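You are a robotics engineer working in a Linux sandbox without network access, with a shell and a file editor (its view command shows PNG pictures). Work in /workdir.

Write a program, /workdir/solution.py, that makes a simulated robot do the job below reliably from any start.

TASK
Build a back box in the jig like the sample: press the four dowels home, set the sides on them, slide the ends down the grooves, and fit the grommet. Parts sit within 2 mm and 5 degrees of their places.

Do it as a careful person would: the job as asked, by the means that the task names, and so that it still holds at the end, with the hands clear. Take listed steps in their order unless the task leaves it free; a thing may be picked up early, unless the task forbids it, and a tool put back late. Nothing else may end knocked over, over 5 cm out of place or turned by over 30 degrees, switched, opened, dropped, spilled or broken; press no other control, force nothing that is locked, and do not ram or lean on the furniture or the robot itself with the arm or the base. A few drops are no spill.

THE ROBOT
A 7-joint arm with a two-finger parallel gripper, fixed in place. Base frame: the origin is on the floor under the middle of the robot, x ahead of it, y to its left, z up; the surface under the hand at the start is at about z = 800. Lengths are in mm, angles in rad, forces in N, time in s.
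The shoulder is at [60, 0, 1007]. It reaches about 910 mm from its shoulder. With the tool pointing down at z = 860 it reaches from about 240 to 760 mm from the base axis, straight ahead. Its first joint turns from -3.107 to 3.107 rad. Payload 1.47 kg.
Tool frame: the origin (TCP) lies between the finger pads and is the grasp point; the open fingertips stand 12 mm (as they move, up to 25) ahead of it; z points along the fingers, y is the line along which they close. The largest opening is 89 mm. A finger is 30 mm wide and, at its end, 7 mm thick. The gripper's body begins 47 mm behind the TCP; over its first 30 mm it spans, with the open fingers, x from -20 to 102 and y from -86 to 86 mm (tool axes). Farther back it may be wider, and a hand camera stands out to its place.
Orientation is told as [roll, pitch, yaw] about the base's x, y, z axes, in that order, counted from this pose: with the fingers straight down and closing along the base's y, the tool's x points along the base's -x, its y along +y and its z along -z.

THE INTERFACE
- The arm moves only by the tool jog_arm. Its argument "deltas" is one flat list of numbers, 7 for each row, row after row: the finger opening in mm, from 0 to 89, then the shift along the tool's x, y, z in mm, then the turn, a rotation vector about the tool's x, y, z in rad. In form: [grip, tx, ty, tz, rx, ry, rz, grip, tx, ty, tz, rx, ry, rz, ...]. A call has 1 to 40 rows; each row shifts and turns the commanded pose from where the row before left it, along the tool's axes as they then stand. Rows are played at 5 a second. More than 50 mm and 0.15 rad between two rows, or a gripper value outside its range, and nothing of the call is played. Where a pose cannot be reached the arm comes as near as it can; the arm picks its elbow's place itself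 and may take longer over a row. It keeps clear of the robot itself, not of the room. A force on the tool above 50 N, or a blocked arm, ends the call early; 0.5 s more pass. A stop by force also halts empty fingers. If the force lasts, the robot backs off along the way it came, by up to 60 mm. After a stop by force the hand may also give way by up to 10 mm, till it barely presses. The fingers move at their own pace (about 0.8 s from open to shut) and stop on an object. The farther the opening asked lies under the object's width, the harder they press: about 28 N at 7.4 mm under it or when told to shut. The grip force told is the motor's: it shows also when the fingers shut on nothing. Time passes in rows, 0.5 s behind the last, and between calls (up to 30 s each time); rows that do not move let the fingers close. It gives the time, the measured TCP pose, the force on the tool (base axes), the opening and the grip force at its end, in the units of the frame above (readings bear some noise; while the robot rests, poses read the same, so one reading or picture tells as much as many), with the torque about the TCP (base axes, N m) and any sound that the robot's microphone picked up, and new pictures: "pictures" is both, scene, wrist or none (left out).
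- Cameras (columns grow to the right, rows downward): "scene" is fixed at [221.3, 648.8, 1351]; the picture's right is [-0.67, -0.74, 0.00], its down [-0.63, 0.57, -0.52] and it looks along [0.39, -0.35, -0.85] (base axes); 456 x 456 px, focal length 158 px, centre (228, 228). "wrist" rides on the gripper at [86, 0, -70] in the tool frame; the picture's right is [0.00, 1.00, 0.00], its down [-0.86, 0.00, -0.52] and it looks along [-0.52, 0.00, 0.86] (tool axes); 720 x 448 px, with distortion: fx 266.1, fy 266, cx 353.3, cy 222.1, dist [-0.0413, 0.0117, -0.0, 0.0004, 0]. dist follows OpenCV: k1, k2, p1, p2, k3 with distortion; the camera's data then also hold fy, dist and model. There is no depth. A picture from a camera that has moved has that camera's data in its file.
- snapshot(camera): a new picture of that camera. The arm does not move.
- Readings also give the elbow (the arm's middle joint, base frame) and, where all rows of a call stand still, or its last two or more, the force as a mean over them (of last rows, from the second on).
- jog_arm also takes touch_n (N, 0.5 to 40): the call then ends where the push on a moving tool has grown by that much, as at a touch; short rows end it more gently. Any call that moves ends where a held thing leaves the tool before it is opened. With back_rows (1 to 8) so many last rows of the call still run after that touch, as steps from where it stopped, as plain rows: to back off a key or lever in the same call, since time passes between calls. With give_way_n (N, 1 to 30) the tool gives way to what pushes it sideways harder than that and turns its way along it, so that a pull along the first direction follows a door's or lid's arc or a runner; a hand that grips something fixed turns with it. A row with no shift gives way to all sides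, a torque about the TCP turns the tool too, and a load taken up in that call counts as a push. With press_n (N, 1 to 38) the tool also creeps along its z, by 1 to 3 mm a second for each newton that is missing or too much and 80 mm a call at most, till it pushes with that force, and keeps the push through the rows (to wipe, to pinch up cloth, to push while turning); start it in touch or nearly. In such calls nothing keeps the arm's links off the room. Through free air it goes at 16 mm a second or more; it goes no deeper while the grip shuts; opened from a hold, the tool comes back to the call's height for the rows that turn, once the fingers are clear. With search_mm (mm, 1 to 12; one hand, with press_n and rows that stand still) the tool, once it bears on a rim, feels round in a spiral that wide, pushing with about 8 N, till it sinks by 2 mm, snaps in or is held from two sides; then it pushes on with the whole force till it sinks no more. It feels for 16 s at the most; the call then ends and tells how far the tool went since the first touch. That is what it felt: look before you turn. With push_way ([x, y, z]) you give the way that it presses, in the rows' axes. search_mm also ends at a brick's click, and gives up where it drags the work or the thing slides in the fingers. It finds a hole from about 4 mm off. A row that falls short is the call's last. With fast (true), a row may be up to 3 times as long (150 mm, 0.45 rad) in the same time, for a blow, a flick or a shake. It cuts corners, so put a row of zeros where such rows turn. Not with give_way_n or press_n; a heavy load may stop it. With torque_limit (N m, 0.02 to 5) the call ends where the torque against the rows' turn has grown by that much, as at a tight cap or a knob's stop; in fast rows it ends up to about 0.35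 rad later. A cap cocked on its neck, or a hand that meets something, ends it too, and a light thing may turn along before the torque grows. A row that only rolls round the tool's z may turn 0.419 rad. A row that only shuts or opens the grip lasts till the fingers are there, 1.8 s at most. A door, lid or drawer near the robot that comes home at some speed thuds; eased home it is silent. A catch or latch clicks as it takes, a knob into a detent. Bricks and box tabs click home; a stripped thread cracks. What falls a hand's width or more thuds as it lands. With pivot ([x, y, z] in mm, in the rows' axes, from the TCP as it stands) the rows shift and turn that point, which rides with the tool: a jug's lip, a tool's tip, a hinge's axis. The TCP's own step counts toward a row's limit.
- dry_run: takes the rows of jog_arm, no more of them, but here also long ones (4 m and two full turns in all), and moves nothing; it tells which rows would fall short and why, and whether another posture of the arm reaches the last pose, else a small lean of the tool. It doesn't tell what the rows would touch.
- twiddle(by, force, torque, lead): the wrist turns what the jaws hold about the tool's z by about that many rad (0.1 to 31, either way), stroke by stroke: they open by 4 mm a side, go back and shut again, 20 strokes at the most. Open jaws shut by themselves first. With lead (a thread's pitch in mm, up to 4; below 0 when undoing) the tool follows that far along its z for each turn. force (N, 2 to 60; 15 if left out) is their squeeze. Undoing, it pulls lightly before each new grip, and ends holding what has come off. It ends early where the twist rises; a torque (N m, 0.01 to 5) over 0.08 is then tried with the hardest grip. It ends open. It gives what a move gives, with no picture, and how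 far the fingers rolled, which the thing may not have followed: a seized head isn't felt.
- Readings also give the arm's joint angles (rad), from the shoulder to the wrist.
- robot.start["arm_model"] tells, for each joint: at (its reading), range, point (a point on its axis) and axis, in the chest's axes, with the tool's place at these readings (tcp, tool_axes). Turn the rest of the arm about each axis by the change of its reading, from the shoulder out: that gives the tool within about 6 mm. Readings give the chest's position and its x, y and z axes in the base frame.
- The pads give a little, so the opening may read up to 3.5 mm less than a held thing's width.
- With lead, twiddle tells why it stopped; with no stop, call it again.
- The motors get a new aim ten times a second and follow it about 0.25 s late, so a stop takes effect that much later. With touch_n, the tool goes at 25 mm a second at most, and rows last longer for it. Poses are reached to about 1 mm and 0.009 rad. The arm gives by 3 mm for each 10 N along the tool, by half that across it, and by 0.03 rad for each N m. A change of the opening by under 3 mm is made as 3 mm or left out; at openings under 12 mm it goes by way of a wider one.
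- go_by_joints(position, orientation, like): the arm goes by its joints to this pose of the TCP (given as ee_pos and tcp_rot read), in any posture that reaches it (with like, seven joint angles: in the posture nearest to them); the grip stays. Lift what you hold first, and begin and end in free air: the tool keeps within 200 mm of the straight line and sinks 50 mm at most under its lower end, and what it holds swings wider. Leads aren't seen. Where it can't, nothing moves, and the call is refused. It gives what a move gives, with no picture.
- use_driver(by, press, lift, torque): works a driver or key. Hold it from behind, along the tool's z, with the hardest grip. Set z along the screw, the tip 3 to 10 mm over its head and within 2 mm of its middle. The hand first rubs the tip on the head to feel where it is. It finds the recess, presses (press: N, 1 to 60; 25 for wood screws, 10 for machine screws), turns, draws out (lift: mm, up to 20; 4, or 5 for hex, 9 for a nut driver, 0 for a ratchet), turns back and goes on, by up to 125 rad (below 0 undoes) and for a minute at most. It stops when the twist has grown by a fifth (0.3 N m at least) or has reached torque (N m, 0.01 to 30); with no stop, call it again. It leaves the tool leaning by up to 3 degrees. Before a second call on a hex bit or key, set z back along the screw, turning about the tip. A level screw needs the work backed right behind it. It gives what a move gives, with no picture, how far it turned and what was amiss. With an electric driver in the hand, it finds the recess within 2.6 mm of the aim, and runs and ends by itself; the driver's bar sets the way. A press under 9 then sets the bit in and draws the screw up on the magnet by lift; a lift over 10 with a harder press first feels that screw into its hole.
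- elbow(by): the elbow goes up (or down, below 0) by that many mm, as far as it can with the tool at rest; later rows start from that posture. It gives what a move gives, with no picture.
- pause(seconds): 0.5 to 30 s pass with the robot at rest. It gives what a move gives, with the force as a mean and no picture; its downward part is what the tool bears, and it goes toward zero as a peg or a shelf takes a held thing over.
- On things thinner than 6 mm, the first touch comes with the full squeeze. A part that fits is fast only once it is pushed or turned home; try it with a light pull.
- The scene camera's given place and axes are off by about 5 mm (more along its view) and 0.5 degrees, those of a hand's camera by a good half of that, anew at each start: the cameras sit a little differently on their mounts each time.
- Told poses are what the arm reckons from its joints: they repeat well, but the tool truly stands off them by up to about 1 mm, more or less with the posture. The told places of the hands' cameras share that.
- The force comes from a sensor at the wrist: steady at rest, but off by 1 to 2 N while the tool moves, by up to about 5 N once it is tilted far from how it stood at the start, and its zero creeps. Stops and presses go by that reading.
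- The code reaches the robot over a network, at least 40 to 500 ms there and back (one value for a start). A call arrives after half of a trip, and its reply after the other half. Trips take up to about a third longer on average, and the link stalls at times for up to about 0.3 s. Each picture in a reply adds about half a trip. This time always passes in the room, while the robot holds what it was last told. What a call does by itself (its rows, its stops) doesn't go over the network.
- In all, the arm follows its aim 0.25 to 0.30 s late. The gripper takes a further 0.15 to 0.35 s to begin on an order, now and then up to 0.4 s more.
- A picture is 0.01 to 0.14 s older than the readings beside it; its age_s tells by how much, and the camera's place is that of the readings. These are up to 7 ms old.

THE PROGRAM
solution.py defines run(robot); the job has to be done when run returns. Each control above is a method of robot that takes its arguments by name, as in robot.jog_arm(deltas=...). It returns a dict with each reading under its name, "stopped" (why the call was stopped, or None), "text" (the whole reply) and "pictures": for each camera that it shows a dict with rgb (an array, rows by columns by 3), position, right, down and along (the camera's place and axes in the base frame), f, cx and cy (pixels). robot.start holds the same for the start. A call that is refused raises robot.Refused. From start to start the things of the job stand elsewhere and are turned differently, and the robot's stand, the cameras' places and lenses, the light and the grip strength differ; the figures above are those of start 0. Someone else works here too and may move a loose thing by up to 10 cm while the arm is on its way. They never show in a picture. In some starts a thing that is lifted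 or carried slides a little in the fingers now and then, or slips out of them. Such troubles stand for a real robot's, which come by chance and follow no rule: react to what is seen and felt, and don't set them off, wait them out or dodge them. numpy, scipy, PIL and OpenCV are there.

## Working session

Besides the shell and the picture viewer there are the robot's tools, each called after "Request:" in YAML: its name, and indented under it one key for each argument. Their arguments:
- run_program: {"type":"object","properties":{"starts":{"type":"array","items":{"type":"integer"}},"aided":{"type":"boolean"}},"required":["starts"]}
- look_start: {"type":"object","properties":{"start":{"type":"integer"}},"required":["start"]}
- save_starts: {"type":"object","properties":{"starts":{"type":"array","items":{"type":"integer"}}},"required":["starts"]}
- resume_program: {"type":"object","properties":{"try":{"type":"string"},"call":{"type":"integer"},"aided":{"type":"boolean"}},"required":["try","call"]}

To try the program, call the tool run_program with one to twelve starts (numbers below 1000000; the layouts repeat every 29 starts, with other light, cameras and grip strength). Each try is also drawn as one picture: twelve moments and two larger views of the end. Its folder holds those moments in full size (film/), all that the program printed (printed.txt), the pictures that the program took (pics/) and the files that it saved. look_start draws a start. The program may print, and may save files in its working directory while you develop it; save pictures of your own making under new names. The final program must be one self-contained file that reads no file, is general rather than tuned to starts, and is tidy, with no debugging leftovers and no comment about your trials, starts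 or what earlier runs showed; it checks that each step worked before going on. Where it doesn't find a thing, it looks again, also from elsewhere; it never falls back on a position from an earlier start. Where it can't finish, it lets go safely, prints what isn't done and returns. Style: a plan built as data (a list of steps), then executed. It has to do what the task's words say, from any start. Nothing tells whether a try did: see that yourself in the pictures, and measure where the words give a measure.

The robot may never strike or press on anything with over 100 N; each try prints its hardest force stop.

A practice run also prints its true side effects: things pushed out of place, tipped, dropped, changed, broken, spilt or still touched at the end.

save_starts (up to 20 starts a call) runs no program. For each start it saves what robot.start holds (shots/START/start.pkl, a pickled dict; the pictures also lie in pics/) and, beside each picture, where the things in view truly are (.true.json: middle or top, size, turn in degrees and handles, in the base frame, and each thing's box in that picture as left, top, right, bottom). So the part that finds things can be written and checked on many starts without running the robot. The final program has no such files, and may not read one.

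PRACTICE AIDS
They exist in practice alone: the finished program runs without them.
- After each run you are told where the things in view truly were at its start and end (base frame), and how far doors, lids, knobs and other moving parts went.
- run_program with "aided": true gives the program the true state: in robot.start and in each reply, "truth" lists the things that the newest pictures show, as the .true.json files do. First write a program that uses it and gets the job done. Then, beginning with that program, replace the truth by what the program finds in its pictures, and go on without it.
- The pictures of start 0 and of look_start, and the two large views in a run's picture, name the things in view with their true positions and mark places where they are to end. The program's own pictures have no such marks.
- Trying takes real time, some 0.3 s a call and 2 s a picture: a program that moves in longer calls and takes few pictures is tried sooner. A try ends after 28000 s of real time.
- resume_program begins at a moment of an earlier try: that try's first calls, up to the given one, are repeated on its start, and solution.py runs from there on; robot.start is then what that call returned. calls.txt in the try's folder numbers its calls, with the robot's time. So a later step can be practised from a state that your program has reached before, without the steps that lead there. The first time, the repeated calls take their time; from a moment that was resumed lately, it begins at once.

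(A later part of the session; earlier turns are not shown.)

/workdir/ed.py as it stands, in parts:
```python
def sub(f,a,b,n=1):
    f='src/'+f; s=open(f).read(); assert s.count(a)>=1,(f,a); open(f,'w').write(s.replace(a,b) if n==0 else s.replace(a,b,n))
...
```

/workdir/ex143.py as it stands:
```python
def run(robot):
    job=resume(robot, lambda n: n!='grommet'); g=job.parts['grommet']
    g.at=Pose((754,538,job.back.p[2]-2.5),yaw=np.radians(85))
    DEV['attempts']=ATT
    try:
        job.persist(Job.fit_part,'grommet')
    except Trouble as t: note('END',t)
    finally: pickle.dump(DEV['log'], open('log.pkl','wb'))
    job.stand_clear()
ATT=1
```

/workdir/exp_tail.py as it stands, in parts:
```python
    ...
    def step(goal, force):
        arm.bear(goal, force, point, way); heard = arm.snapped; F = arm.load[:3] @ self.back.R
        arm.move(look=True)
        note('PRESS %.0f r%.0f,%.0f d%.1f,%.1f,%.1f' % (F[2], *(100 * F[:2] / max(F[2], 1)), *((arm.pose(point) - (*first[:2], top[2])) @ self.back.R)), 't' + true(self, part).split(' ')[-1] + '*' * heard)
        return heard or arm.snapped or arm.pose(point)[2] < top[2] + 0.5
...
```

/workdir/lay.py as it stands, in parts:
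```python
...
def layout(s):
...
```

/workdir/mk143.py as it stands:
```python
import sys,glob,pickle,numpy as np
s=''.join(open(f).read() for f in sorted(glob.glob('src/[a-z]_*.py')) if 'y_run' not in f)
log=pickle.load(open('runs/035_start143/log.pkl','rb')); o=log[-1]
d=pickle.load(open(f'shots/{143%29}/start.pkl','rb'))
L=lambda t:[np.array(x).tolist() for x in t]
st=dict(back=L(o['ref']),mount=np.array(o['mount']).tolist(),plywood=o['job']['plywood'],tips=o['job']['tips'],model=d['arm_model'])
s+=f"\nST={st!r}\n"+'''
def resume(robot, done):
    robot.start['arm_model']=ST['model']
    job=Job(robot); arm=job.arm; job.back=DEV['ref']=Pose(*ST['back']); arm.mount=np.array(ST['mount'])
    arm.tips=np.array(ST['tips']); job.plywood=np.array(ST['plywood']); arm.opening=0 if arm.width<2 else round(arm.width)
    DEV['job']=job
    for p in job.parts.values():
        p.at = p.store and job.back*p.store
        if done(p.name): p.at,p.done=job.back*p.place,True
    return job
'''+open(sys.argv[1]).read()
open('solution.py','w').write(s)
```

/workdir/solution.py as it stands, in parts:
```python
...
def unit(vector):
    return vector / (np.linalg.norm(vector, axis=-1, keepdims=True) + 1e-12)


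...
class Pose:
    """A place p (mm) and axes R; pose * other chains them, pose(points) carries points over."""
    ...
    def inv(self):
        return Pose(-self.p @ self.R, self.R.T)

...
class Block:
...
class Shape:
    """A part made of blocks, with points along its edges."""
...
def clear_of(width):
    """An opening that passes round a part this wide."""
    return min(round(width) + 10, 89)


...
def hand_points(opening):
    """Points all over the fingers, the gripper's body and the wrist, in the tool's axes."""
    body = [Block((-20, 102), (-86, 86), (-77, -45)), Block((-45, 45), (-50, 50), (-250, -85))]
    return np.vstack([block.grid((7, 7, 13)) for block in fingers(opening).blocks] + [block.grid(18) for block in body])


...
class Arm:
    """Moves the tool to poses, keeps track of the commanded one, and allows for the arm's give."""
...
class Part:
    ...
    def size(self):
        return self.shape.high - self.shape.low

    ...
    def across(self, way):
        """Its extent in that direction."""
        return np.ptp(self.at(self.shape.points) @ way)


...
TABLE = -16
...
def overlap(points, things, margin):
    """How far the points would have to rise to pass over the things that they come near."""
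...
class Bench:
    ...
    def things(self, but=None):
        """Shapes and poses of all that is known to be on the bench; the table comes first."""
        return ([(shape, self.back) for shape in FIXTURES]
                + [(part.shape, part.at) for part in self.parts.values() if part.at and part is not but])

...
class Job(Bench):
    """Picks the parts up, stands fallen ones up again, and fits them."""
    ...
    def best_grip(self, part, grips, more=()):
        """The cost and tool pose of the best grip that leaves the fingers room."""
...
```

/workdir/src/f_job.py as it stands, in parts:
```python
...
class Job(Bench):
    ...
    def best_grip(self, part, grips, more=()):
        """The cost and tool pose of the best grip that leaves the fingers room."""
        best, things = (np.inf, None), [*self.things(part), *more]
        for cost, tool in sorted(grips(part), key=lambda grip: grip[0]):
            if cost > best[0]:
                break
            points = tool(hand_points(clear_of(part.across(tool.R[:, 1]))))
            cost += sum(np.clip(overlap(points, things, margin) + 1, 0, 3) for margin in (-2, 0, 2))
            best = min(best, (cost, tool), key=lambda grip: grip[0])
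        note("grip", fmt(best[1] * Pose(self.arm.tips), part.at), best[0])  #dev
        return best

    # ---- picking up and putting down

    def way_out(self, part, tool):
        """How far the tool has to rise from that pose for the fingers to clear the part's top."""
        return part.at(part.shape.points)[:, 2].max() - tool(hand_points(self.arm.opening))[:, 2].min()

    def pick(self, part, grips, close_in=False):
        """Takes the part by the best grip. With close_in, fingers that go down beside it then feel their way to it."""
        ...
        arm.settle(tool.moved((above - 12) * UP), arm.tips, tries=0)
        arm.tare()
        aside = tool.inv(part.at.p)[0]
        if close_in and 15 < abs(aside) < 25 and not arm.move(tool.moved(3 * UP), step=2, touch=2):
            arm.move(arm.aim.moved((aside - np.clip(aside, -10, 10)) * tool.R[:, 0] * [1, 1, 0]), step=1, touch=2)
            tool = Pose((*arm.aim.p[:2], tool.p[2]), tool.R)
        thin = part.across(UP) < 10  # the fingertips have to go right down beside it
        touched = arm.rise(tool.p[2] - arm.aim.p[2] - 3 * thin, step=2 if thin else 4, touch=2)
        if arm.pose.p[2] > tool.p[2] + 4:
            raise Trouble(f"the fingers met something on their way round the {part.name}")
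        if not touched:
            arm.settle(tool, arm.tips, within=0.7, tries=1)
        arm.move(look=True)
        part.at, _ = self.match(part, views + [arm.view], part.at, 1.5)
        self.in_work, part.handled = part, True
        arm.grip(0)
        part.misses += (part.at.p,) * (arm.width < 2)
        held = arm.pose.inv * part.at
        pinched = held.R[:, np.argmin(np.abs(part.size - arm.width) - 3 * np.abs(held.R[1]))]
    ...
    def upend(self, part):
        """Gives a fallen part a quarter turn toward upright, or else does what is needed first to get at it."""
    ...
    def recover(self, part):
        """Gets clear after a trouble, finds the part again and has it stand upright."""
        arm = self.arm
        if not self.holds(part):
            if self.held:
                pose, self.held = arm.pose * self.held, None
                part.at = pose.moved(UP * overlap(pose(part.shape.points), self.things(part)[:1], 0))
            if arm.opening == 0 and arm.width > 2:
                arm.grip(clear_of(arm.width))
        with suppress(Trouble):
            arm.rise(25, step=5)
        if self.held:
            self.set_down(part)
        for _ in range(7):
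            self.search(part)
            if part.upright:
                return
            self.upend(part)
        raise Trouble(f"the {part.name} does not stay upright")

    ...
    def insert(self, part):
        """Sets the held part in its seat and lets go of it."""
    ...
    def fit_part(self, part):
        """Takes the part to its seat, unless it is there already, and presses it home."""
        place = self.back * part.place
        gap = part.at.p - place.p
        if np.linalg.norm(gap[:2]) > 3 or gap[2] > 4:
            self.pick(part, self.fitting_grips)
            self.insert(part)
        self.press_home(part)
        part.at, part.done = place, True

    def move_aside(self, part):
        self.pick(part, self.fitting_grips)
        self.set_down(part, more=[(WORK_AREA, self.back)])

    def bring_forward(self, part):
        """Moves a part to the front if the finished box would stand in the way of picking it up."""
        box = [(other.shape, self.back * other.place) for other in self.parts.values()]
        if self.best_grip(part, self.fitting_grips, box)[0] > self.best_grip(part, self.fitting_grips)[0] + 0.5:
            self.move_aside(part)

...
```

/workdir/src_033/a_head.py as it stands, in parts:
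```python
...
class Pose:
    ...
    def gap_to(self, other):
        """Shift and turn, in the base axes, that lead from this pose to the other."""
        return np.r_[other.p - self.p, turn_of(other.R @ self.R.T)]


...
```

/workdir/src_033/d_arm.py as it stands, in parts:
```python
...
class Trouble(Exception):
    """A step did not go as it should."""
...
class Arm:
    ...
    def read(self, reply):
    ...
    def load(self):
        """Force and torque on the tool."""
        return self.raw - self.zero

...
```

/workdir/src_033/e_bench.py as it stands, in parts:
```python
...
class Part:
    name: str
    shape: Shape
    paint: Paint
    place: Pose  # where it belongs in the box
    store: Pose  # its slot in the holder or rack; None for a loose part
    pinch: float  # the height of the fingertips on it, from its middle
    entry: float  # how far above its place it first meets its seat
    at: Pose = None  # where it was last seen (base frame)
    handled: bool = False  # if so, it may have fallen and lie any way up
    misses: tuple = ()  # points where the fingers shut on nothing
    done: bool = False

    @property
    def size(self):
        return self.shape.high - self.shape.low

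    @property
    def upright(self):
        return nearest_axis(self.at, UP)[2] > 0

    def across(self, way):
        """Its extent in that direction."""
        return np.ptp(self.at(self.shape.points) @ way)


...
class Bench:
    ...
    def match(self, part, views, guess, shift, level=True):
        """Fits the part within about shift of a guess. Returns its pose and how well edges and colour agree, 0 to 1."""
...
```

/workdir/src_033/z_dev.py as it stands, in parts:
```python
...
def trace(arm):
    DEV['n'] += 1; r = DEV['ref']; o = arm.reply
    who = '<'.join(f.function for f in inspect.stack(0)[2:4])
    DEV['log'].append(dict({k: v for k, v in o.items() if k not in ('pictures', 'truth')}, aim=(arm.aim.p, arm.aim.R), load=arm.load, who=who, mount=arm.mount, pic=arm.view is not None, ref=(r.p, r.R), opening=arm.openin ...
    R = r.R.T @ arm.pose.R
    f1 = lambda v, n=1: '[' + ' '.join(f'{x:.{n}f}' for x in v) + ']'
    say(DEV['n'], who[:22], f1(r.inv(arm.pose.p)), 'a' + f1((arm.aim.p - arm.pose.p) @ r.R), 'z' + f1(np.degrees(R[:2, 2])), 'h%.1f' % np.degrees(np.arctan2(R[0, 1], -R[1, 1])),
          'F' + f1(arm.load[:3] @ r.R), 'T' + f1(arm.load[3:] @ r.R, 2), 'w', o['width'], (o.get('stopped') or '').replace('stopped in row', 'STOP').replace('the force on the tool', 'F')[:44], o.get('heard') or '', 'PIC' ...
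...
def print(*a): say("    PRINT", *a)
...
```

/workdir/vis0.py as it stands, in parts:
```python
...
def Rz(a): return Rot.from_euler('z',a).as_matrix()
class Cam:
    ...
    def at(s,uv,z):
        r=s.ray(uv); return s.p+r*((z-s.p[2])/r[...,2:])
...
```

```bash
cd /workdir && cat runs/036_start143/trace.txt | cut -c1-220; python3 - <<'E'
import pickle,json,glob,numpy as np
log=pickle.load(open('runs/036_start143/log.pkl','rb'))
for o in log[:3]: print(o['who'],o['ee_pos'],o['load'].round(2))
p,R=log[0]['ref']; yaw=np.degrees(np.arctan2(R[1,0],R[0,0]))
seen={}
for l in (log,pickle.load(open('runs/035_start143/log.pkl','rb'))):
  for o in l:
    T=o.get('truth') or []
    if isinstance(T,dict): T=T['things']
    for t in T:
        if 'carton' in t['name'] or 'sample' in t['name']: seen[(t['name'],tuple(t['centre']))]=t
for t in seen.values(): print(t['name'],((np.array(t['centre'])-p)@R).round(),t['size'],round(t['yaw']-yaw))
E
```

```text
    grip [ 0.    5.81 -3.58] rpy [146.55 -23.48  14.75] 15.52
1 travel<go [45.5 196.5 68.7] a[-0.9 0.1 0.3] z[0.7 36.9] h133.1 F[-0.6 -0.5 -0.2] T[0.08 -0.08 -0.07] w 36.0   PIC
    match grommet [ 49.04 217.06  -2.5 ] rpy [  0.     0.   133.43] 0.76 0.97
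2 settle<pick [44.4 196.8 57.2] a[0.1 0.1 -0.2] z[0.7 36.9] h133.1 F[-0.7 0.1 0.1] T[-0.01 -0.07 -0.07] w 36.0   
3 rise<pick [45.0 196.9 21.2] a[-0.5 -0.1 0.0] z[0.7 36.9] h133.1 F[0.4 -0.9 0.4] T[0.09 -0.00 0.02] w 36.0 STOP 12: F changed by as much as was asked;   
    PRINT grommet: the fingers met something on their way round the grommet
    TROUBLE the fingers met something on their way round the grommet
4 grip<dev_skip [44.7 196.9 22.0] a[-0.2 -0.1 -0.8] z[0.6 37.0] h133.1 F[0.1 0.1 1.5] T[0.07 0.06 0.02] w 45.5   
5 rise<dev_skip [44.6 196.4 60.8] a[-0.1 0.5 0.4] z[0.6 36.9] h133.1 F[-0.0 -0.8 0.1] T[0.09 0.04 0.04] w 45.8   
    SKIP
6 grip<stand_clear [44.6 196.4 61.0] a[-0.1 0.5 0.2] z[0.6 36.9] h133.1 F[0.4 -0.2 -0.4] T[0.07 0.05 0.05] w 56.0   
7 travel<go [-0.4 -130.8 174.5] a[0.2 0.8 0.5] z[0.0 0.0] h89.8 F[-0.0 -0.9 -0.5] T[0.02 -0.04 0.07] w 56.0   
travel<go [736.4, 527.3, 883.8] [-0.76  0.12 -0.17 -0.01 -0.11 -0.07]
settle<pick [735.8, 528.3, 872.3] [-0.37  0.56  0.07 -0.06 -0.04 -0.07]
rise<pick [736.3, 528.0, 836.3] [-0.43 -0.86  0.43  0.06 -0.07  0.02]
three-socket carton [-39. 234.  14.] [70.0, 53.0, 58.0] -38
four-switch carton [-97. 162.  -0.] [57.0, 110.0, 30.0] 144
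sample box [225. 170.  11.] [200.0, 100.0, 52.0] 0
three-socket carton [-113.  296.   20.] [80.0, 53.0, 70.0] -36
two-socket carton [-145.  197.   -0.] [57.0, 110.0, 30.0] 143Traceback (most recent call last):
  File "<stdin>", line 12, in <module>
KeyError: 'size'
```

```bash
cd /workdir && sh build.sh && python3 - <<'E'
import glob,re
rows=[]
for f in sorted(glob.glob('runs/0[23]*/trace.txt')):
    L=open(f).read().split('\n'); step=''
    for i,l in enumerate(L):
        if 'STEP' in l: step=l.strip()
        m=re.match(r'\s+grip (\[.*\]) rpy (\[.*\]) ([\d.]+)',l)
        if m and float(m[3])>2.5:
            nxt=[x.strip()[:70] for x in L[i+1:i+12] if 'TROUBLE' in x]
            rows.append((float(m[3]),f[5:-10],step[13:],m[2],nxt[:1]))
for r in sorted(rows)[-45:]: print(*r)
E
cat lay.py | head -30; grep -n "GROMMET =" -A3 src/c_find.py
```

```text
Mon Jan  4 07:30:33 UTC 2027
2.56 035_start143 grommet [167.62 -13.44   2.92] []
2.72 035_start143 grommet [171.44 -20.42   3.01] []
2.72 035_start143 grommet [171.44 -20.42   3.01] []
2.73 021_start73 near side [169.48 -11.27   2.08] []
3.43 020_start51 far side [180.   -11.46   0.  ] []
3.43 032_start22 far side [180.   -11.46   0.  ] []
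4.3 020_start50 far side [124.12   8.21   7.23] []
4.3 020_start50 far side [124.12   8.21   7.23] []
4.35 020_start3 far side [180.   0. 180.] []
4.35 031_start119 far side [180.   0. 180.] []
4.35 032_start119 far side [180.   0. 180.] []
5.97 020_start45 notched end [180.    -6.88   0.  ] []
9.66 020_start50 dowel 3 [179.7   79.69 179.76] []
11.14 021_start66 grommet [-169.04   -6.75  178.7 ] []
11.14 031_start66 grommet [-169.04   -6.75  178.7 ] []
15.52 036_start143  [146.55 -23.48  14.75] ['TROUBLE the fingers met something on their way round the grommet']
import json,pickle,numpy as np
from vis0 import Rz
def layout(s):
    T={}
    for c in ('scene','wrist'):
        for t in json.load(open(f'shots/{s}/pics/000_{c}.true.json'))['things']:
            T[(t['name'],tuple(t['centre']))]=t
    T=list(T.values()); g=lambda n:[t for t in T if t['name']==n]
    if g('plywood back'): c=np.array(g('plywood back')[0]['centre']);a=np.radians(g('plywood back')[0]['yaw'])
    else:
        a=np.radians(g('wooden dowel')[0]['yaw']); c=np.mean([t['centre'] for t in g('wooden dowel')],0)+Rz(a)@[0,125,-6]
    return c,a,g
if __name__=='__main__':
  from base import rot_of
  for s in range(29):
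    d=pickle.load(open(f'shots/{s}/start.pkl','rb')); c,a,g=layout(s); sh=np.array(d['arm_model']['point'][0])+d['chest position']
    r=lambda p:int(np.hypot(*(np.array(p)-sh)[:2]))
    az=lambda p:np.degrees(np.arctan2(p[1]-sh[1],p[0]-sh[0]))
    w=d['pictures']['wrist']; R=np.array(d['arm_model']['tool_axes']).T
    print(s,sh.round(),'back',c[:2].round(),'az-localy',round(az(c)-np.degrees(a)-90),'holes',[r(c+Rz(a)@[x,44,0]) for x in(-62,0,62)],'ends',r(g('notched end')[0]['centre']),'sides',[(r(t['centre']),round((t['yaw']-az(t['centre'])+90)%180-90)) for t in g('grooved side')],'grom',[(r(t['centre']),round((t['yaw']-az(t['centre'])+90)%180-90)) for t in g('cable grommet')],(R.T@(w['position']-d['ee_pos'])).round(1),w['cx'],w['cy'],w['dist'][0])
```

```bash
cd /workdir && grep -n "GROMMET" src/*.py | head -4; sed -n 1,32p src/c_find.py; python3 - <<'E'
import pickle,numpy as np
seen={}
for f in ('runs/035_start143/log.pkl','runs/036_start143/log.pkl'):
  log=pickle.load(open(f,'rb')); p,R=log[-1]['ref']; yaw=np.degrees(np.arctan2(R[1,0],R[0,0]))
  for o in log:
    T=o.get('truth') or []
    if isinstance(T,dict): T=T['things']
    for t in T:
        if 'carton' in t['name'] or 'sample' in t['name']: seen[(t['name'],tuple(t.get('centre',t.get('top',()))))]=t
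for t in seen.values():
    if 'size' in t: print(t['name'],((np.array(t['centre'])-p)@R).round(),t['size'],round(t['yaw']-yaw))
    else: print(t, ((np.array(t['centre'])-p)@R).round())
E
python3 - <<'E'
import sys; sys.path.insert(0,'/workdir')
from lay import *
for s in range(29):
    c,a,g=layout(s)
    print(s,[((np.array(t['centre'])-c)@Rz(a))[:2].round().tolist() for t in g('cable grommet')],[((np.array(t['centre'])-c)@Rz(a))[:2].round().tolist() for t in g('grooved side')], end=' | ')
E
```

```text
src/b_view.py:324:GROMMET = Rounded([Block((-8.5, 8.5), (-4.3, 4.3), (-8.5, 13.5))]
src/b_view.py:326:GROMMET.drill([(0, y, 2.2) for y in (-7.3, 7.3)], 4.1, Y)
src/e_bench.py:40:    Part("grommet", GROMMET, RUBBER, Pose((88, 0, 28.5), yaw=ACROSS), None, -2, 27)]
src/f_job.py:363:        heading = self.ahead + ACROSS * (part.shape is GROMMET)


# ---------------------------------------------------------------- finding things

class Map:
    """A square grid on a level plane, for laying pictures flat."""

    def __init__(self, centre, half, pitch):
        self.centre, self.pitch, self.size = np.array(centre, float), pitch, 2 * int(half / pitch) + 1
        line = (np.arange(self.size) - self.size // 2) * pitch
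        self.points = self.centre + np.stack([*np.meshgrid(line, line), np.zeros((self.size,) * 2)], -1)

    def best_places(self, layers, score, count, step, apart, span=np.pi):
        """The best poses by score(mean, yaw); mean(length, width, x, y) averages the layers over a rectangle."""
        middle, found = (self.size // 2,) * 2, []
        for yaw in np.arange(0, span, step):
            turned = cv2.warpAffine(layers.astype(np.float32), cv2.getRotationMatrix2D(middle, np.degrees(yaw), 1),
                                    (self.size,) * 2)

            def mean(length, width, x=0, y=0):
                box = [2 * int(side / self.pitch / 2) + 1 for side in (length, width)]
                shift = [-int(round(v / self.pitch)) for v in (y, x)]
                return np.roll(cv2.blur(turned, box, borderType=cv2.BORDER_CONSTANT), shift, (0, 1))

            scores = score(mean, yaw).astype(np.float32)
            for _ in range(count):
                _, best, _, cell = cv2.minMaxLoc(scores)
                offset = turn(yaw * UP) @ (*(np.subtract(cell, middle) * self.pitch), 0)
                found.append((best, Pose(self.centre + offset, yaw=yaw)))
                cv2.circle(scores, cell, int(apart / self.pitch), -1e9, -1)
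        places = []
        for best, pose in sorted(found, key=lambda f: -f[0]):
four-switch carton [-97. 162.  -0.] [57.0, 110.0, 30.0] 144
three-socket carton [-39. 234.  14.] [70.0, 53.0, 58.0] -38
two-socket carton [-145.  197.   -0.] [57.0, 110.0, 30.0] 143
sample box [225. 170.  11.] [200.0, 100.0, 52.0] 0
two-socket carton [-192.  233.   -0.] [57.0, 110.0, 30.0] -36
three-socket carton [-113.  296.   20.] [80.0, 53.0, 70.0] -36
two-socket carton [-285.  160.   -0.] [57.0, 110.0, 30.0] -36
four-switch carton [-333.  194.   -0.] [57.0, 110.0, 30.0] 144
four-switch carton [-240.  268.   -0.] [57.0, 110.0, 30.0] 143
three-socket carton [-172.  338.   20.] [62.0, 53.0, 70.0] -37
two-socket carton [-381.  229.   -0.] [57.0, 110.0, 30.0] -37
torn carton [-363.  273.   17.] [32.0, 19.0, 5.0] 10
two-socket carton [-288.  301.   -0.] [57.0, 110.0, 30.0] -37
{'name': 'shipping carton lid', 'centre': [813.0, 743.0, 890.0], 'handles': [[746.0, 731.0, 871.0]], 'moves': 'turns', 'axis': [-0.19, 0.98, 0.0], 'pivot': [887.0, 757.0, 894.0], 'now': -0.0, 'shut_open': [0.0, 170.0]} [-64. 397.  75.]
brown shipping carton [-53. 418.  31.] [330.0, 104.0, 92.0] -31
0 [[144.0, 60.0]] [[-157.0, -46.0], [-279.0, -31.0]] | 1 [[120.0, -88.0]] [[-154.0, -24.0], [-275.0, -72.0]] | 2 [[306.0, -68.0]] [[-166.0, -27.0], [-318.0, 11.0]] | 3 [[300.0, -79.0]] [[-106.0, -167.0], [-240.0, 9.0]] | 4 [[106.0, -112.0]] [[-304.0, -105.0], [-310.0, 7.0]] | 5 [[127.0, -85.0]] [[10.0, -179.0], [-162.0, -34.0]] | 6 [[48.0, 91.0]] [[-135.0, -71.0], [-175.0, -59.0]] | 7 [[278.0, -126.0]] [[-170.0, -15.0], [-335.0, -64.0]] | 8 [[83.0, 98.0]] [[-297.0, -52.0], [-188.0, -59.0]] | 9 [[29.0, 155.0]] [[-140.0, -28.0], [-356.0, -40.0]] | 10 [[203.0, -114.0]] [[-212.0, -46.0], [-318.0, -11.0]] | 11 [[309.0, -31.0]] [[-187.0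, -29.0], [-345.0, -47.0]] | 12 [[106.0, -144.0]] [[-151.0, -48.0], [-319.0, -24.0]] | 13 [[115.0, -122.0]] [[-194.0, -56.0], [-285.0, -47.0]] | 14 [[301.0, 42.0]] [[-150.0, -23.0], [-293.0, -24.0]] | 15 [[289.0, 28.0]] [[-321.0, 38.0], [-226.0, -99.0]] | 16 [[283.0, -87.0]] [[-163.0, -27.0], [-342.0, -47.0]] | 17 [[142.0, -150.0]] [[-194.0, 18.0], [-256.0, -66.0]] | 18 [[130.0, -94.0]] [[-148.0, -59.0], [-330.0, -18.0]] | 19 [[322.0, -108.0]] [[-158.0, -25.0], [-234.0, -27.0]] | 20 [[145.0, 88.0]] [[-259.0, -21.0], [-29.0, -83.0]] | 21 [[312.0, -52.0]] [[-221.0, -66.0], [-54.0, -88.0]] | 22 [[302.0, -81.0]] [[-178.0, -76.0], [-275.0, -42.0]] | 23 [[241.0, 80.0]] [[-163.0, -17.0], [-346.0, -13.0]] | 24 [[114.0, 94.0]] [[-171.0, -24.0], [-340.0, 14.0]] | 25 [[159.0, -147.0]] [[-224.0, -84.0], [-164.0, -70.0]] | 26 [[69.0, -77.0]] [[-198.0, 15.0], [-310.0, -41.0]] | 27 [[91.0, 125.0]] [[-173.0, -13.0], [-306.0, -68.0]] | 28 [[70.0, 150.0]] [[-52.0, -96.0], [-239.0, -55.0]] | 
```

```bash
cd /workdir && nproc && cat > sweep.py <<'E'
import sys,pickle,numpy as np
from multiprocessing import Pool
import solution as S
from solution import *
from lay import layout
S.note=lambda *a:None
CART=[((-97,162),(57,110,30),144),((-39,234),(70,53,58),-38),((-145,197),(57,110,30),143),((-192,233),(57,110,30),-36),((-113,296),(80,53,70),-36),((-285,160),(57,110,30),-36),((-333,194),(57,110,30),144),((-240,268),(57,110,30),143),((-381,229),(57,110,30),-37),((-53,418),(330,104,92),-31)]
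class R: pass
def make(s):
    r=R(); r.start=pickle.load(open(f'shots/{s}/start.pkl','rb')); job=Job(r)
    c,a,g=layout(s); job.back=Pose((c[0],c[1],816),yaw=a)
    cart=[(Shape([Block((-l/2,l/2),(-w/2,w/2),(0,h))]),job.back*Pose((x,y,TABLE),yaw=np.radians(t))) for (x,y),(l,w,h),t in CART]
    return job,g,cart
def one(s):
    job,g,cart=make(s); out=[]
    for name,T in (('grommet',g('cable grommet')),('far side',g('grooved side'))):
        for p in job.parts.values():
            p.at=job.back*p.place if (name=='grommet' or 'dowel' in p.name) else (p.store and job.back*p.store)
        part=job.parts[name]
        for t in T:
            for k in range(-1,12):
                d=(100 if k>=0 else 0)*np.array([np.cos(k*np.pi/6),np.sin(k*np.pi/6),0])
                part.at=Pose(np.r_[t['centre'][:2],800+part.size[2]/2]+d,yaw=np.radians(t['yaw']+90*(name=='grommet')))
                pts=part.at(part.shape.points)
                if k>=0 and (overlap(pts,job.things(part)[1:]+cart,8)>0 or job.back.inv(pts)[:,1].min()<-190 or job.back.inv(pts)[:,0].max()>360): continue
                res=[]
                for grips in (job.fitting_grips,job.lifting_grips):
                    cost,tool=job.best_grip(part,grips); h=tool(hand_points(clear_of(part.across(tool.R[:,1]))))
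                    res.append((round(float(cost),1),round(float(np.degrees(np.arcsin(abs(tool.R[2,1]))))),round(float(overlap(h,job.things(part),0))),round(float(overlap(h,cart,0)))))
                    if cost<2.5 and res[0][3]<-3: break
                out.append((s,name,k,job.back.inv(part.at.p)[:2].round().tolist(),int(np.linalg.norm((part.at.p-job.arm.shoulder)[:2])),res))
    return out
if __name__=='__main__':
    with Pool() as P: O=sum(P.map(one,range(29)),[])
    print(len(O))
    for o in sorted(O,key=lambda o:o[-1][0][0]):
        if len(o[-1])>1: print(*o)
E
time python3 sweep.py
```

```text
2
real	1m37.419s
user	3m6.039s
sys	0m0.147s
```

```bash
cd /workdir && sed -i 's/^S.note=lambda/from builtins import print\nS.note=lambda/' sweep.py && grep -nE "^[0-9]+$" trace.txt | tail -1; n=$(grep -nE "^[0-9]+$" trace.txt | tail -1 | cut -d: -f1); tail -n +$n trace.txt | cut -c1-140; rm trace.txt
```

```text
tail: invalid number of lines: ‘+’
```

```bash
cd /workdir && python3 sweep.py > sweep0.txt; wc -l sweep0.txt; cut -c1-120 sweep0.txt
```

```text
71 sweep0.txt
473
9 grommet 0 [97.0, 228.0] 721 [(0.1, 0, -8, 5), (0.9, 3, -1, 15)]
9 grommet 1 [51.0, 253.0] 754 [(0.5, 0, -8, -3), (3.5, 6, -1, 8)]
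23 far side 1 [-320.0, 83.0] 796 [(1.6, 1, -12, 2), (1.5, 15, -8, 10)]
16 far side 3 [-239.0, 39.0] 752 [(2.5, 0, -15, -73), (0.9, 3, -13, -74)]
15 far side -1 [-321.0, 38.0] 782 [(2.7, 10, -11, -74), (1.3, 16, -9, -100)]
19 far side 5 [-330.0, -56.0] 760 [(2.7, 1, -14, -100), (0.9, 6, -12, -100)]
21 far side -1 [-221.0, -66.0] 702 [(2.9, 1, -18, -100), (0.3, 0, -17, -100)]
27 grommet -1 [91.0, 125.0] 791 [(2.9, 10, -1, -100), (6.2, 12, -1, -100)]
23 far side 3 [-416.0, 57.0] 848 [(3.1, 7, -8, -51), (2.4, 21, -1, -100)]
16 far side 4 [-441.0, -28.0] 780 [(3.3, 1, -13, -100), (1.2, 8, -10, -100)]
22 far side -1 [-178.0, -76.0] 677 [(3.4, 0, -15, -100), (0.3, 0, -17, -100)]
22 far side 4 [-276.0, -56.0] 741 [(3.4, 0, -13, -100), (0.7, 6, -13, -100)]
22 far side -1 [-275.0, -42.0] 752 [(3.4, 0, -13, -100), (0.9, 8, -12, -100)]
22 far side 10 [-177.0, -61.0] 690 [(3.4, 0, -15, -100), (0.3, 0, -17, -100)]
22 far side 11 [-180.0, -9.0] 738 [(3.4, 0, -15, -100), (0.7, 5, -14, -100)]
2 far side 5 [-417.0, -4.0] 826 [(3.5, 15, -7, -100), (1.9, 17, -5, -100)]
22 far side 2 [-211.0, 19.0] 777 [(3.6, 0, -13, -100), (1.2, 11, -10, -100)]
22 far side 3 [-254.0, -10.0] 770 [(3.6, 0, -13, -100), (1.1, 10, -10, -100)]
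15 far side 5 [-418.0, 12.0] 819 [(3.7, 14, -7, -100), (1.9, 23, -4, -100)]
19 far side 1 [-211.0, 71.0] 802 [(3.8, 6, -10, -66), (1.6, 7, -9, -66)]
19 far side 4 [-331.0, -4.0] 802 [(3.8, 9, -9, -100), (1.5, 10, -8, -100)]
22 far side 0 [-209.0, 34.0] 789 [(3.8, 0, -14, -100), (1.4, 12, -9, -100)]
14 far side 1 [-271.0, 73.0] 811 [(3.9, 19, -6, -81), (1.7, 22, -6, -86)]
16 far side 3 [-418.0, 18.0] 807 [(4.0, 1, -12, -100), (1.7, 10, -8, -100)]
14 far side 4 [-391.0, -2.0] 820 [(4.1, 20, -5, -100), (1.9, 23, -4, -100)]
21 far side 5 [-318.0, -88.0] 738 [(4.2, 8, -15, -100), (0.7, 6, -14, -100)]
22 far side 5 [-369.0, -74.0] 779 [(4.2, 0, -12, -100), (1.3, 14, -9, -100)]
3 far side -1 [-106.0, -167.0] 552 [(4.3, 0, -18, -100), (0.3, 0, -17, -100)]
3 far side 3 [-182.0, -102.0] 638 [(4.3, 0, -18, -100), (0.3, 0, -17, -100)]
3 far side 4 [-204.0, -148.0] 604 [(4.3, 0, -18, -100), (0.3, 0, -17, -100)]
3 far side 0 [-41.0, -92.0] 613 [(4.4, 0, -6, -100), (0.3, 0, -5, -100)]
3 far side 7 [-259.0, -90.0] 680 [(4.4, 0, -18, -100), (0.3, 0, -17, -100)]
6 far side -1 [-135.0, -71.0] 681 [(4.4, 0, -14, -100), (0.3, 0, -16, -100)]
6 far side 2 [-166.0, 24.0] 780 [(4.4, 0, -14, -100), (1.2, 6, -11, -76)]
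6 far side 3 [-209.0, -4.0] 773 [(4.4, 0, -14, -100), (1.1, 6, -11, -100)]
6 far side 4 [-233.0, -50.0] 743 [(4.4, 0, -14, -100), (0.7, 4, -14, -100)]
14 far side 2 [-323.0, 71.0] 837 [(4.9, 25, -4, -70), (2.2, 28, -1, -75)]
28 grommet 4 [-29.0, 168.0] 812 [(4.9, 22, -2, -35), (3.7, 2, -2, 25)]
14 far side 3 [-367.0, 44.0] 841 [(5.0, 25, -3, -100), (2.6, 28, -1, -100)]
3 far side 6 [-305.0, -67.0] 721 [(5.1, 4, -17, -100), (0.5, 4, -16, -100)]
22 far side 1 [-256.0, 56.0] 830 [(5.2, 3, -10, -100), (2.0, 19, -4, -100)]
6 far side -1 [-175.0, -59.0] 708 [(5.5, 0, -17, -100), (0.4, 1, -16, -100)]
15 far side 4 [-418.0, 64.0] 860 [(5.6, 26, -1, -100), (6.2, 34, -1, -100)]
2 far side 4 [-411.0, 47.0] 861 [(5.7, 23, -3, -100), (3.3, 25, -1, -100)]
22 far side 4 [-373.0, -23.0] 823 [(5.8, 9, -8, -100), (1.9, 21, -4, -100)]
21 far side 4 [-316.0, -36.0] 779 [(6.0, 18, -10, -100), (1.2, 13, -9, -100)]
21 far side 1 [-192.0, 30.0] 774 [(6.1, 7, -13, -100), (1.2, 11, -10, -100)]
3 far side -1 [-240.0, 9.0] 762 [(6.5, 12, -13, -100), (1.0, 12, -12, -100)]
2 far side 3 [-381.0, 89.0] 876 [(6.7, 25, -1, -64), (3.8, 27, -2, -78)]
3 far side 5 [-334.0, -24.0] 773 [(6.8, 14, -12, -100), (1.2, 15, -11, -100)]
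21 far side 3 [-289.0, 7.0] 800 [(7.1, 25, -6, -86), (1.6, 17, -7, -100)]
21 far side 2 [-243.0, 32.0] 799 [(7.2, 16, -9, -100), (1.5, 16, -7, -100)]
6 far side 4 [-272.0, -38.0] 773 [(7.9, 0, -14, -100), (1.1, 8, -11, -100)]
6 far side 3 [-249.0, 8.0] 801 [(8.4, 8, -9, -100), (1.5, 10, -8, -100)]
3 far side 4 [-338.0, 28.0] 820 [(8.5, 23, -6, -100), (1.9, 26, -6, -89)]
6 far side 2 [-206.0, 36.0] 807 [(8.6, 7, -9, -78), (1.6, 10, -8, -72)]
6 grommet -1 [48.0, 91.0] 791 [(10.1, 0, 15, -100), (6.1, 2, -2, -100)]
8 grommet -1 [83.0, 98.0] 765 [(11.2, 11, 7, -100), (2.5, 3, -1, -100)]
6 grommet 4 [-49.0, 112.0] 828 [(11.6, 8, 10, -79), (6.1, 5, -1, 13)]
8 grommet 4 [-13.0, 123.0] 785 [(11.9, 16, 2, -100), (2.9, 2, -2, -45)]
28 grommet -1 [70.0, 150.0] 784 [(11.9, 15, 5, -100), (3.0, 4, -1, -39)]
27 grommet 3 [17.0, 192.0] 851 [(13.6, 19, 4, -40), (8.0, 1, -3, 40)]
8 grommet 3 [13.0, 168.0] 830 [(13.7, 26, 9, -51), (4.2, 4, -2, -42)]
6 grommet 3 [-26.0, 158.0] 868 [(14.8, 26, 39, -41), (7.4, 7, -1, 14)]
8 grommet 2 [58.0, 194.0] 858 [(14.9, 33, 6, -100), (5.3, 6, -1, -31)]
27 grommet 2 [60.0, 220.0] 882 [(15.8, 32, 10, -20), (8.2, 3, -2, -3)]
6 grommet 1 [69.0, 189.0] 886 [(15.9, 40, 8, 22), (8.7, 11, -1, -49)]
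6 grommet 2 [17.0, 186.0] 889 [(15.9, 40, 8, 22), (7.9, 9, -1, 38)]
28 grommet 1 [87.0, 249.0] 882 [(16.0, 40, 44, -100), (5.7, 7, -1, -19)]
28 grommet 2 [36.0, 244.0] 880 [(16.0, 40, 44, -100), (5.2, 5, -1, 27)]
```

```bash
cd /workdir && grep -B4 "TROUBLE the fingers met" runs/0[23]*/trace.txt | grep -E "rise<pick|TROUBLE" | cut -c1-210 | grep -v TROUBLE | sed 's/runs\///; s/\/trace.txt//' | cut -c1-150; cat ed.py | head -20
```

```text
036_start143-3 rise<pick [45.0 196.9 21.2] a[-0.5 -0.1 0.0] z[0.7 36.9] h133.1 F[0.4 -0.9 0.4] T[0.09 -0.00 0.02] w 36.0 STOP 12: F changed by as much
def sub(f,a,b,n=1):
    f='src/'+f; s=open(f).read(); assert s.count(a)>=1,(f,a); open(f,'w').write(s.replace(a,b) if n==0 else s.replace(a,b,n))
def between(f,a,b,new):
    f='src/'+f; s=open(f).read(); i=s.index(a); j=s.index(b,i); open(f,'w').write(s[:i]+new+s[j:])
```

```bash
cd /workdir && python3 - <<'E'
from ed import *
sub('e_bench.py','''    done: bool = False
''','''    bumps: tuple = ()  # where it stood, and the tool's pose, each time the hand met something on its way to it
    done: bool = False
''')
sub('f_job.py','''that leaves the fingers room."""''','''that leaves the fingers room and has not been blocked before."""''')
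sub('f_job.py','''for margin in (-2, 0, 2))
''','''for margin in (-2, 0, 2))
            cost += 5 * sum(np.linalg.norm(point - part.at.p) < 3 and np.linalg.norm(tool.gap_to(blocked)[3:]) < 0.3
                            for point, blocked in part.bumps)
''')
sub('f_job.py','''        return best

    # ---- picking''','''        return best

    def hemmed_in(self, part):
        """Whether an upright part stands where it can be lifted out, but hardly gripped as fitting it calls for."""
        cost = self.best_grip(part, self.fitting_grips)[0]
        return cost > 9 and cost > self.best_grip(part, self.lifting_grips)[0]

    # ---- picking''')
sub('f_job.py','''        if arm.pose.p[2] > tool.p[2] + 4:
''','''        if arm.pose.p[2] > tool.p[2] + 4:
            part.bumps += ((part.at.p, tool),)
''')
sub('f_job.py','''finds the part again and has it stand upright."""''','''finds the part again and has it stand upright where it can be gripped."""''')
sub('f_job.py','''            if part.upright:
                return
            self.upend(part)
        raise Trouble(f"the {part.name} does not stay upright")''','''            if not part.upright:
                self.upend(part)
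            elif self.hemmed_in(part):
                self.move_aside(part)
            else:
                return
        raise Trouble(f"the {part.name} could not be stood up within reach")''')
sub('f_job.py','''            self.pick(part, self.fitting_grips)
            self.insert(part)''','''            if self.hemmed_in(part):
                self.recover(part)
            self.pick(part, self.fitting_grips)
            self.insert(part)''')
sub('f_job.py','''    def move_aside(self, part):
        self.pick(part, self.fitting_grips)''','''    def move_aside(self, part):
        self.pick(part, self.lifting_grips if self.hemmed_in(part) else self.fitting_grips)''')
sub('f_job.py','''        if self.best_grip(part, self.fitting_grips, box)[0] > self.best_grip(part, self.fitting_grips)[0] + 0.5:
''','''        later, now = (self.best_grip(part, self.fitting_grips, more)[0] for more in (box, ()))
        if later > now + 0.5 or self.hemmed_in(part):
''')
E
sed -i 's/^ATT=1/ATT=4/' ex143.py; python3 mk143.py ex143.py && python3 -c "import solution"; awk 'length>120 && !/#dev$/' src/[a-y]_*.py
```

```text
(no output)
```

Request:
resume_program:
  try: "034_start143"
  call: 255
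  aided: true

```text
start 143: the program ran to its end; ended at 794 s after 36 calls; force stops 0; side effects: none; picture: runs/037_start143/film.png
truly, at the start (base frame, mm): grooved side middle [433.0, 551.0, 821.0], turned 52.0 degrees; grooved side middle [304.0, 613.0, 821.0], turned -175.0 degrees; plain end middle [668.0, 285.0, 825.0], turned -48.0 degrees; notched end middle [700.0, 250.0, 825.0], turned -48.0 degrees; cable grommet middle [713.0, 447.0, 813.0], turned 174.0 degrees; wooden dowel middle [436.0, 381.0, 817.0], turned -48.0 degrees; wooden dowel middle [456.0, 359.0, 817.0], turned -48.0 degrees; wooden dowel middle [476.0, 336.0, 817.0], turned -48.0 degrees; wooden dowel middle [496.0, 314.0, 817.0], turned -48.0 degrees; plywood back middle [559.0, 431.0, 811.0], turned -48.0 degrees
truly, at the end (base frame, mm): grooved side middle [592.0, 460.0, 837.0], turned 132.0 degrees; grooved side middle [527.0, 401.0, 837.0], turned -48.0 degrees; plain end middle [500.0, 496.0, 837.0], turned -48.0 degrees; notched end middle [618.0, 365.0, 837.0], turned -48.0 degrees; cable grommet middle [754.0, 538.0, 813.0], turned 175.0 degrees; plywood back middle [559.0, 431.0, 811.0], turned -48.0 degrees; four-switch carton middle [616.0, 611.0, 815.0], turned 96.0 degrees; two-socket carton middle [610.0, 670.0, 815.0], turned 95.0 degrees; three-socket carton middle [708.0, 615.0, 829.0], turned -86.0 degrees; sample box middle [836.0, 376.0, 826.0], turned -48.0 degrees; two-socket carton middle [489.0, 750.0, 815.0], turned -84.0 degrees; two-socket carton middle [605.0, 729.0, 815.0], turned -84.0 degrees
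truly, parts that move: shipping carton lid turns from 0 (shut) to 170 (open) degrees: -0 at the start, -0 to -0 on the way, -0 at the end
```

```bash
cd /workdir && grep -v "match grommet" runs/037_start143/trace.txt | cut -c1-200 | head -60
```

```text
    grip [ 0.    5.81 -3.58] rpy [146.55 -23.48  14.75] 15.52
    grip [ 12.43 -12.1   -0.61] rpy [176.79 -39.43 -42.09] 8.28
1 rise<recover [87.8 -25.4 97.8] a[-0.1 0.1 0.1] z[-0.1 -0.1] h90.0 F[-0.7 -0.2 -0.3] T[0.02 -0.13 0.00] w 0.0   
2 travel<go [48.4 161.0 106.8] a[-0.3 -0.0 0.1] z[2.4 28.3] h139.3 F[-0.1 -0.0 -0.1] T[0.07 -0.06 -0.03] w 88.9   PIC
3 travel<go [45.2 159.8 90.8] a[0.1 -0.0 -0.3] z[2.0 28.6] h86.0 F[-0.3 -0.4 -0.3] T[0.12 -0.05 -0.02] w 88.9   PIC
4 travel<go [43.1 161.4 107.1] a[-0.4 -0.1 -0.2] z[1.8 28.4] h32.6 F[-0.4 -0.5 -0.5] T[0.12 -0.07 -0.03] w 88.9   PIC
5 travel<go [67.8 171.9 108.8] a[-0.2 0.2 -0.2] z[2.7 30.3] h138.8 F[-0.4 -0.4 -0.2] T[0.07 -0.07 -0.04] w 88.9   PIC
6 travel<go [45.6 165.1 88.3] a[-0.1 0.1 0.1] z[1.8 27.9] h86.0 F[-0.4 -0.7 -0.6] T[0.15 -0.08 -0.03] w 88.9   PIC
7 travel<go [24.9 175.1 108.3] a[-0.3 -0.1 0.3] z[1.3 30.6] h33.2 F[-0.4 -0.3 -0.2] T[0.01 -0.03 -0.02] w 88.9   PIC
    FOUND grommet [ 49.09 216.99  -2.5 ] rpy [  0.     0.   133.55] 0.91 true [ 0. -0.  0.] yaw -137 tilt 0
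    grip [ 0.    5.81 -3.58] rpy [146.55 -23.48  14.75] 15.52
    grip [ 12.37 -12.16  -0.61] rpy [176.8  -39.43 -42.4 ] 8.3
    grip [ 0.    5.81 -3.58] rpy [146.55 -23.48  14.75] 15.52
    grip [ 12.37 -12.16  -0.61] rpy [176.8  -39.43 -42.4 ] 8.3
    grip [ 12.37 -12.16  -0.61] rpy [176.8  -39.43 -42.4 ] 8.3
8 travel<go [48.5 216.0 81.9] a[0.0 0.0 0.0] z[2.7 40.5] h89.0 F[-0.3 -0.4 -0.8] T[0.14 -0.03 -0.03] w 39.5   PIC
    PRINT grommet: out of reach
    TROUBLE out of reach
9 rise<recover [47.9 214.5 105.9] a[0.6 1.5 1.0] z[2.8 40.5] h89.0 F[-0.7 -0.1 -0.2] T[0.03 -0.08 -0.09] w 39.5   
10 travel<go [48.0 160.7 106.2] a[-0.1 0.5 0.7] z[2.2 28.3] h139.6 F[-0.6 -0.7 -0.2] T[0.11 -0.07 -0.04] w 88.9   PIC
11 travel<go [44.5 159.8 90.3] a[0.6 0.2 0.2] z[1.8 28.2] h86.2 F[-0.4 -0.4 -0.3] T[0.09 -0.04 -0.01] w 88.9   PIC
12 travel<go [42.1 161.7 106.9] a[0.5 -0.1 -0.0] z[2.2 28.3] h32.5 F[-0.2 -0.2 -0.3] T[0.06 -0.02 -0.02] w 88.9   PIC
13 travel<go [67.1 171.6 107.8] a[0.4 0.4 0.8] z[2.8 30.5] h138.6 F[-0.4 -0.4 -0.2] T[0.09 -0.05 -0.03] w 88.9   PIC
14 travel<go [45.6 164.7 88.0] a[-0.1 0.4 0.4] z[1.8 27.9] h86.0 F[-0.3 -0.3 -0.3] T[0.05 -0.06 -0.03] w 88.9   PIC
15 travel<go [23.9 174.3 108.5] a[0.7 0.7 0.1] z[1.6 30.1] h33.0 F[-0.4 -0.4 -0.2] T[0.04 -0.06 -0.03] w 88.9   PIC
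    FOUND grommet [ 49.06 216.93  -2.5 ] rpy [  0.     0.   133.39] 0.9 true [ 0. -0.  0.] yaw -137 tilt 0
    grip [ 0.    5.81 -3.58] rpy [146.55 -23.48  14.75] 15.52
    grip [ 12.4  -12.13  -0.61] rpy [176.81 -39.43 -42.24] 8.29
    grip [ 0.    5.81 -3.58] rpy [146.55 -23.48  14.75] 15.52
    grip [ 12.4  -12.13  -0.61] rpy [176.81 -39.43 -42.24] 8.29
    grip [ 12.4  -12.13  -0.61] rpy [176.81 -39.43 -42.24] 8.29
16 travel<go [47.6 216.1 83.3] a[0.0 0.0 0.0] z[2.5 40.7] h88.9 F[-0.6 -0.0 -0.1] T[0.01 -0.06 -0.07] w 39.9   PIC
    PRINT grommet: out of reach
    TROUBLE out of reach
17 rise<recover [47.3 214.9 108.0] a[0.3 1.2 0.3] z[2.6 40.6] h88.8 F[-0.2 -0.1 -0.2] T[0.05 -0.02 -0.04] w 39.9   
18 travel<go [48.5 161.2 105.6] a[-0.6 -0.1 1.3] z[2.3 28.2] h139.6 F[-0.5 -0.1 -0.1] T[0.03 -0.05 -0.03] w 88.9   PIC
19 travel<go [44.7 159.9 89.2] a[0.4 0.1 1.3] z[2.2 28.4] h86.2 F[-0.6 -0.4 -0.2] T[0.08 -0.09 -0.05] w 88.9   PIC
20 travel<go [43.1 161.8 106.4] a[-0.5 -0.3 0.5] z[1.9 28.5] h32.6 F[-0.5 -0.2 -0.2] T[0.03 -0.09 -0.04] w 88.9   PIC
21 travel<go [66.7 171.5 108.3] a[0.7 0.6 0.3] z[2.9 30.2] h138.9 F[-0.6 -0.2 -0.1] T[0.08 -0.09 -0.06] w 88.9   PIC
22 travel<go [45.6 164.7 88.3] a[-0.2 0.4 0.1] z[2.0 27.8] h85.9 F[-0.3 -0.4 -0.2] T[0.03 -0.03 -0.02] w 88.9   PIC
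23 travel<go [24.9 175.1 108.8] a[-0.4 -0.1 -0.2] z[1.1 30.5] h33.2 F[-0.3 -0.2 -0.1] T[0.04 -0.03 -0.02] w 88.9   PIC
    FOUND grommet [ 49.11 217.    -2.5 ] rpy [  0.     0.   133.26] 0.91 true [ 0. -0.  0.] yaw -137 tilt 0
    grip [ 0.    5.81 -3.58] rpy [146.55 -23.48  14.75] 15.52
    grip [ 12.43 -12.1   -0.61] rpy [176.8  -39.43 -42.11] 8.28
    grip [ 0.    5.81 -3.58] rpy [146.55 -23.48  14.75] 15.52
    grip [ 12.43 -12.1   -0.61] rpy [176.8  -39.43 -42.11] 8.28
    grip [ 12.43 -12.1   -0.61] rpy [176.8  -39.43 -42.11] 8.28
24 travel<go [48.0 216.6 82.5] a[0.0 0.0 0.0] z[2.8 40.7] h88.7 F[-0.2 -0.5 -0.3] T[0.09 -0.02 -0.03] w 39.9   PIC
    PRINT grommet: out of reach
    TROUBLE out of reach
25 rise<recover [47.5 214.9 107.3] a[0.5 1.7 0.2] z[2.9 40.8] h88.6 F[-0.1 -0.2 -0.1] T[0.04 -0.02 -0.03] w 39.9   
26 travel<go [47.2 161.2 107.0] a[0.7 0.0 -0.1] z[2.3 28.3] h139.9 F[-0.3 -0.4 -0.2] T[0.08 -0.05 -0.02] w 88.9   PIC
27 travel<go [45.4 159.6 90.8] a[-0.3 0.4 -0.3] z[2.0 28.2] h86.2 F[-0.2 -0.2 -0.1] T[0.02 -0.01 -0.01] w 88.9   PIC
28 travel<go [42.6 161.5 107.1] a[0.0 0.0 -0.2] z[1.9 28.5] h32.8 F[-0.4 -0.3 -0.1] T[0.03 -0.07 -0.05] w 88.9   PIC
29 travel<go [67.4 171.8 108.6] a[0.0 0.2 0.0] z[3.0 30.2] h138.9 F[-0.5 -0.3 0.0] T[0.06 -0.05 -0.04] w 88.9   PIC
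30 travel<go [45.7 165.4 88.0] a[-0.3 -0.2 0.4] z[1.6 27.8] h86.3 F[-0.0 -0.2 -0.5] T[0.04 0.00 0.01] w 88.9   PIC
31 travel<go [24.9 174.3 109.0] a[-0.4 0.6 -0.4] z[1.3 30.4] h33.1 F[-0.2 -0.3 -0.3] T[0.09 -0.04 -0.03] w 88.9   PIC
    FOUND grommet [ 49.12 216.93  -2.5 ] rpy [  0.     0.   133.44] 0.9 true [ 0. -0.  0.] yaw -137 tilt 0
    grip [ 0.    5.81 -3.58] rpy [146.55 -23.48  14.75] 15.52
    grip [ 12.39 -12.14  -0.61] rpy [176.8  -39.43 -42.29] 8.29
```

```bash
cd /workdir && python3 - <<'E'
import pickle,numpy as np
import solution as S
log=pickle.load(open('runs/037_start143/log.pkl','rb'))
class R: pass
r=R(); r.start=pickle.load(open('shots/27/start.pkl','rb')); arm=S.Arm(r)
def wr(pose):
    hand=pose(0,0,-247); inward=arm.shoulder-hand
    return np.linalg.norm(hand+76*S.unit(inward-(inward@pose.R[:,2])*pose.R[:,2])-arm.shoulder)
for o in log[1:10]: print(o['who'],o['ee_pos'],o['joint angles'],round(wr(S.Pose(*o['aim'])),1))
print(log[7]['text']); print(arm.shoulder, log[7]['chest position'], r.start['chest position']); print(arm.model['range'])
E
```

```text
travel<go [711.8, 501.5, 921.9] [0.586, 1.084, 0.183, 0.714, -0.209, 0.834, -0.925] 640.3
travel<go [708.8, 503.1, 905.9] [0.642, 1.061, 0.04, 0.796, -0.049, 0.761, 0.019] 636.9
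travel<go [708.6, 505.7, 922.2] [0.703, 1.079, -0.105, 0.719, 0.117, 0.829, 0.962] 640.3
travel<go [732.8, 494.3, 923.9] [0.569, 1.147, 0.192, 0.618, -0.209, 0.827, -0.96] 645.2
travel<go [713.0, 506.3, 903.4] [0.644, 1.145, 0.045, 0.642, -0.051, 0.845, 0.017] 643.9
travel<go [706.7, 528.4, 923.4] [0.719, 1.136, -0.099, 0.635, 0.112, 0.808, 0.99] 645.2
travel<go [752.9, 538.1, 897.0] [0.646, 1.367, 0.059, 0.422, -0.073, 0.565, -0.051] 648.7
rise<recover [751.4, 537.5, 921.0] [0.656, 1.29, 0.017, 0.492, -0.023, 0.571, -0.063] 649.6
travel<go [711.3, 501.6, 921.3] [0.586, 1.082, 0.183, 0.719, -0.206, 0.833, -0.932] 640.5
time_s: 657.2
ee_pos: [752.9, 538.1, 897.0]
tcp_rot: [0.07, 0.786, -2.38]
contact_force: [-0.5, -0.1, -0.8]
torque: [0.07, -0.12, -0.03]
width: 39.5
gripper_force: 0.1
joint angles: [0.646, 1.367, 0.059, 0.422, -0.073, 0.565, -0.051]
elbow: [296.0, 182.0, 1015.0]
out of reach, approached as far as the arm can: row 15 (row 15: the arm is stretched; short by 4.0 mm and 0.017 rad)
joints allow a turn about the tool's z of: [3.316, -3.142]
chest position: [0.1, -0.1, 1007.2]
chest axes: [[1.0, -0.0001, 0.0], [0.0001, 1.0, 0.0], [0.0, 0.0, 1.0]]
stops so far: 1, the hardest at 55 N
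[  59.9    0.  1007. ] [0.1, -0.1, 1007.2] [-0.1, 0.0, 1007.0]
[[-3.05433, 3.05433], [-2.02458, 2.05949], [-3.05433, 3.05433], [-0.05236, 3.15905], [-3.05433, 3.05433], [-1.65806, 3.10669], [-3.05433, 3.05433]]
```

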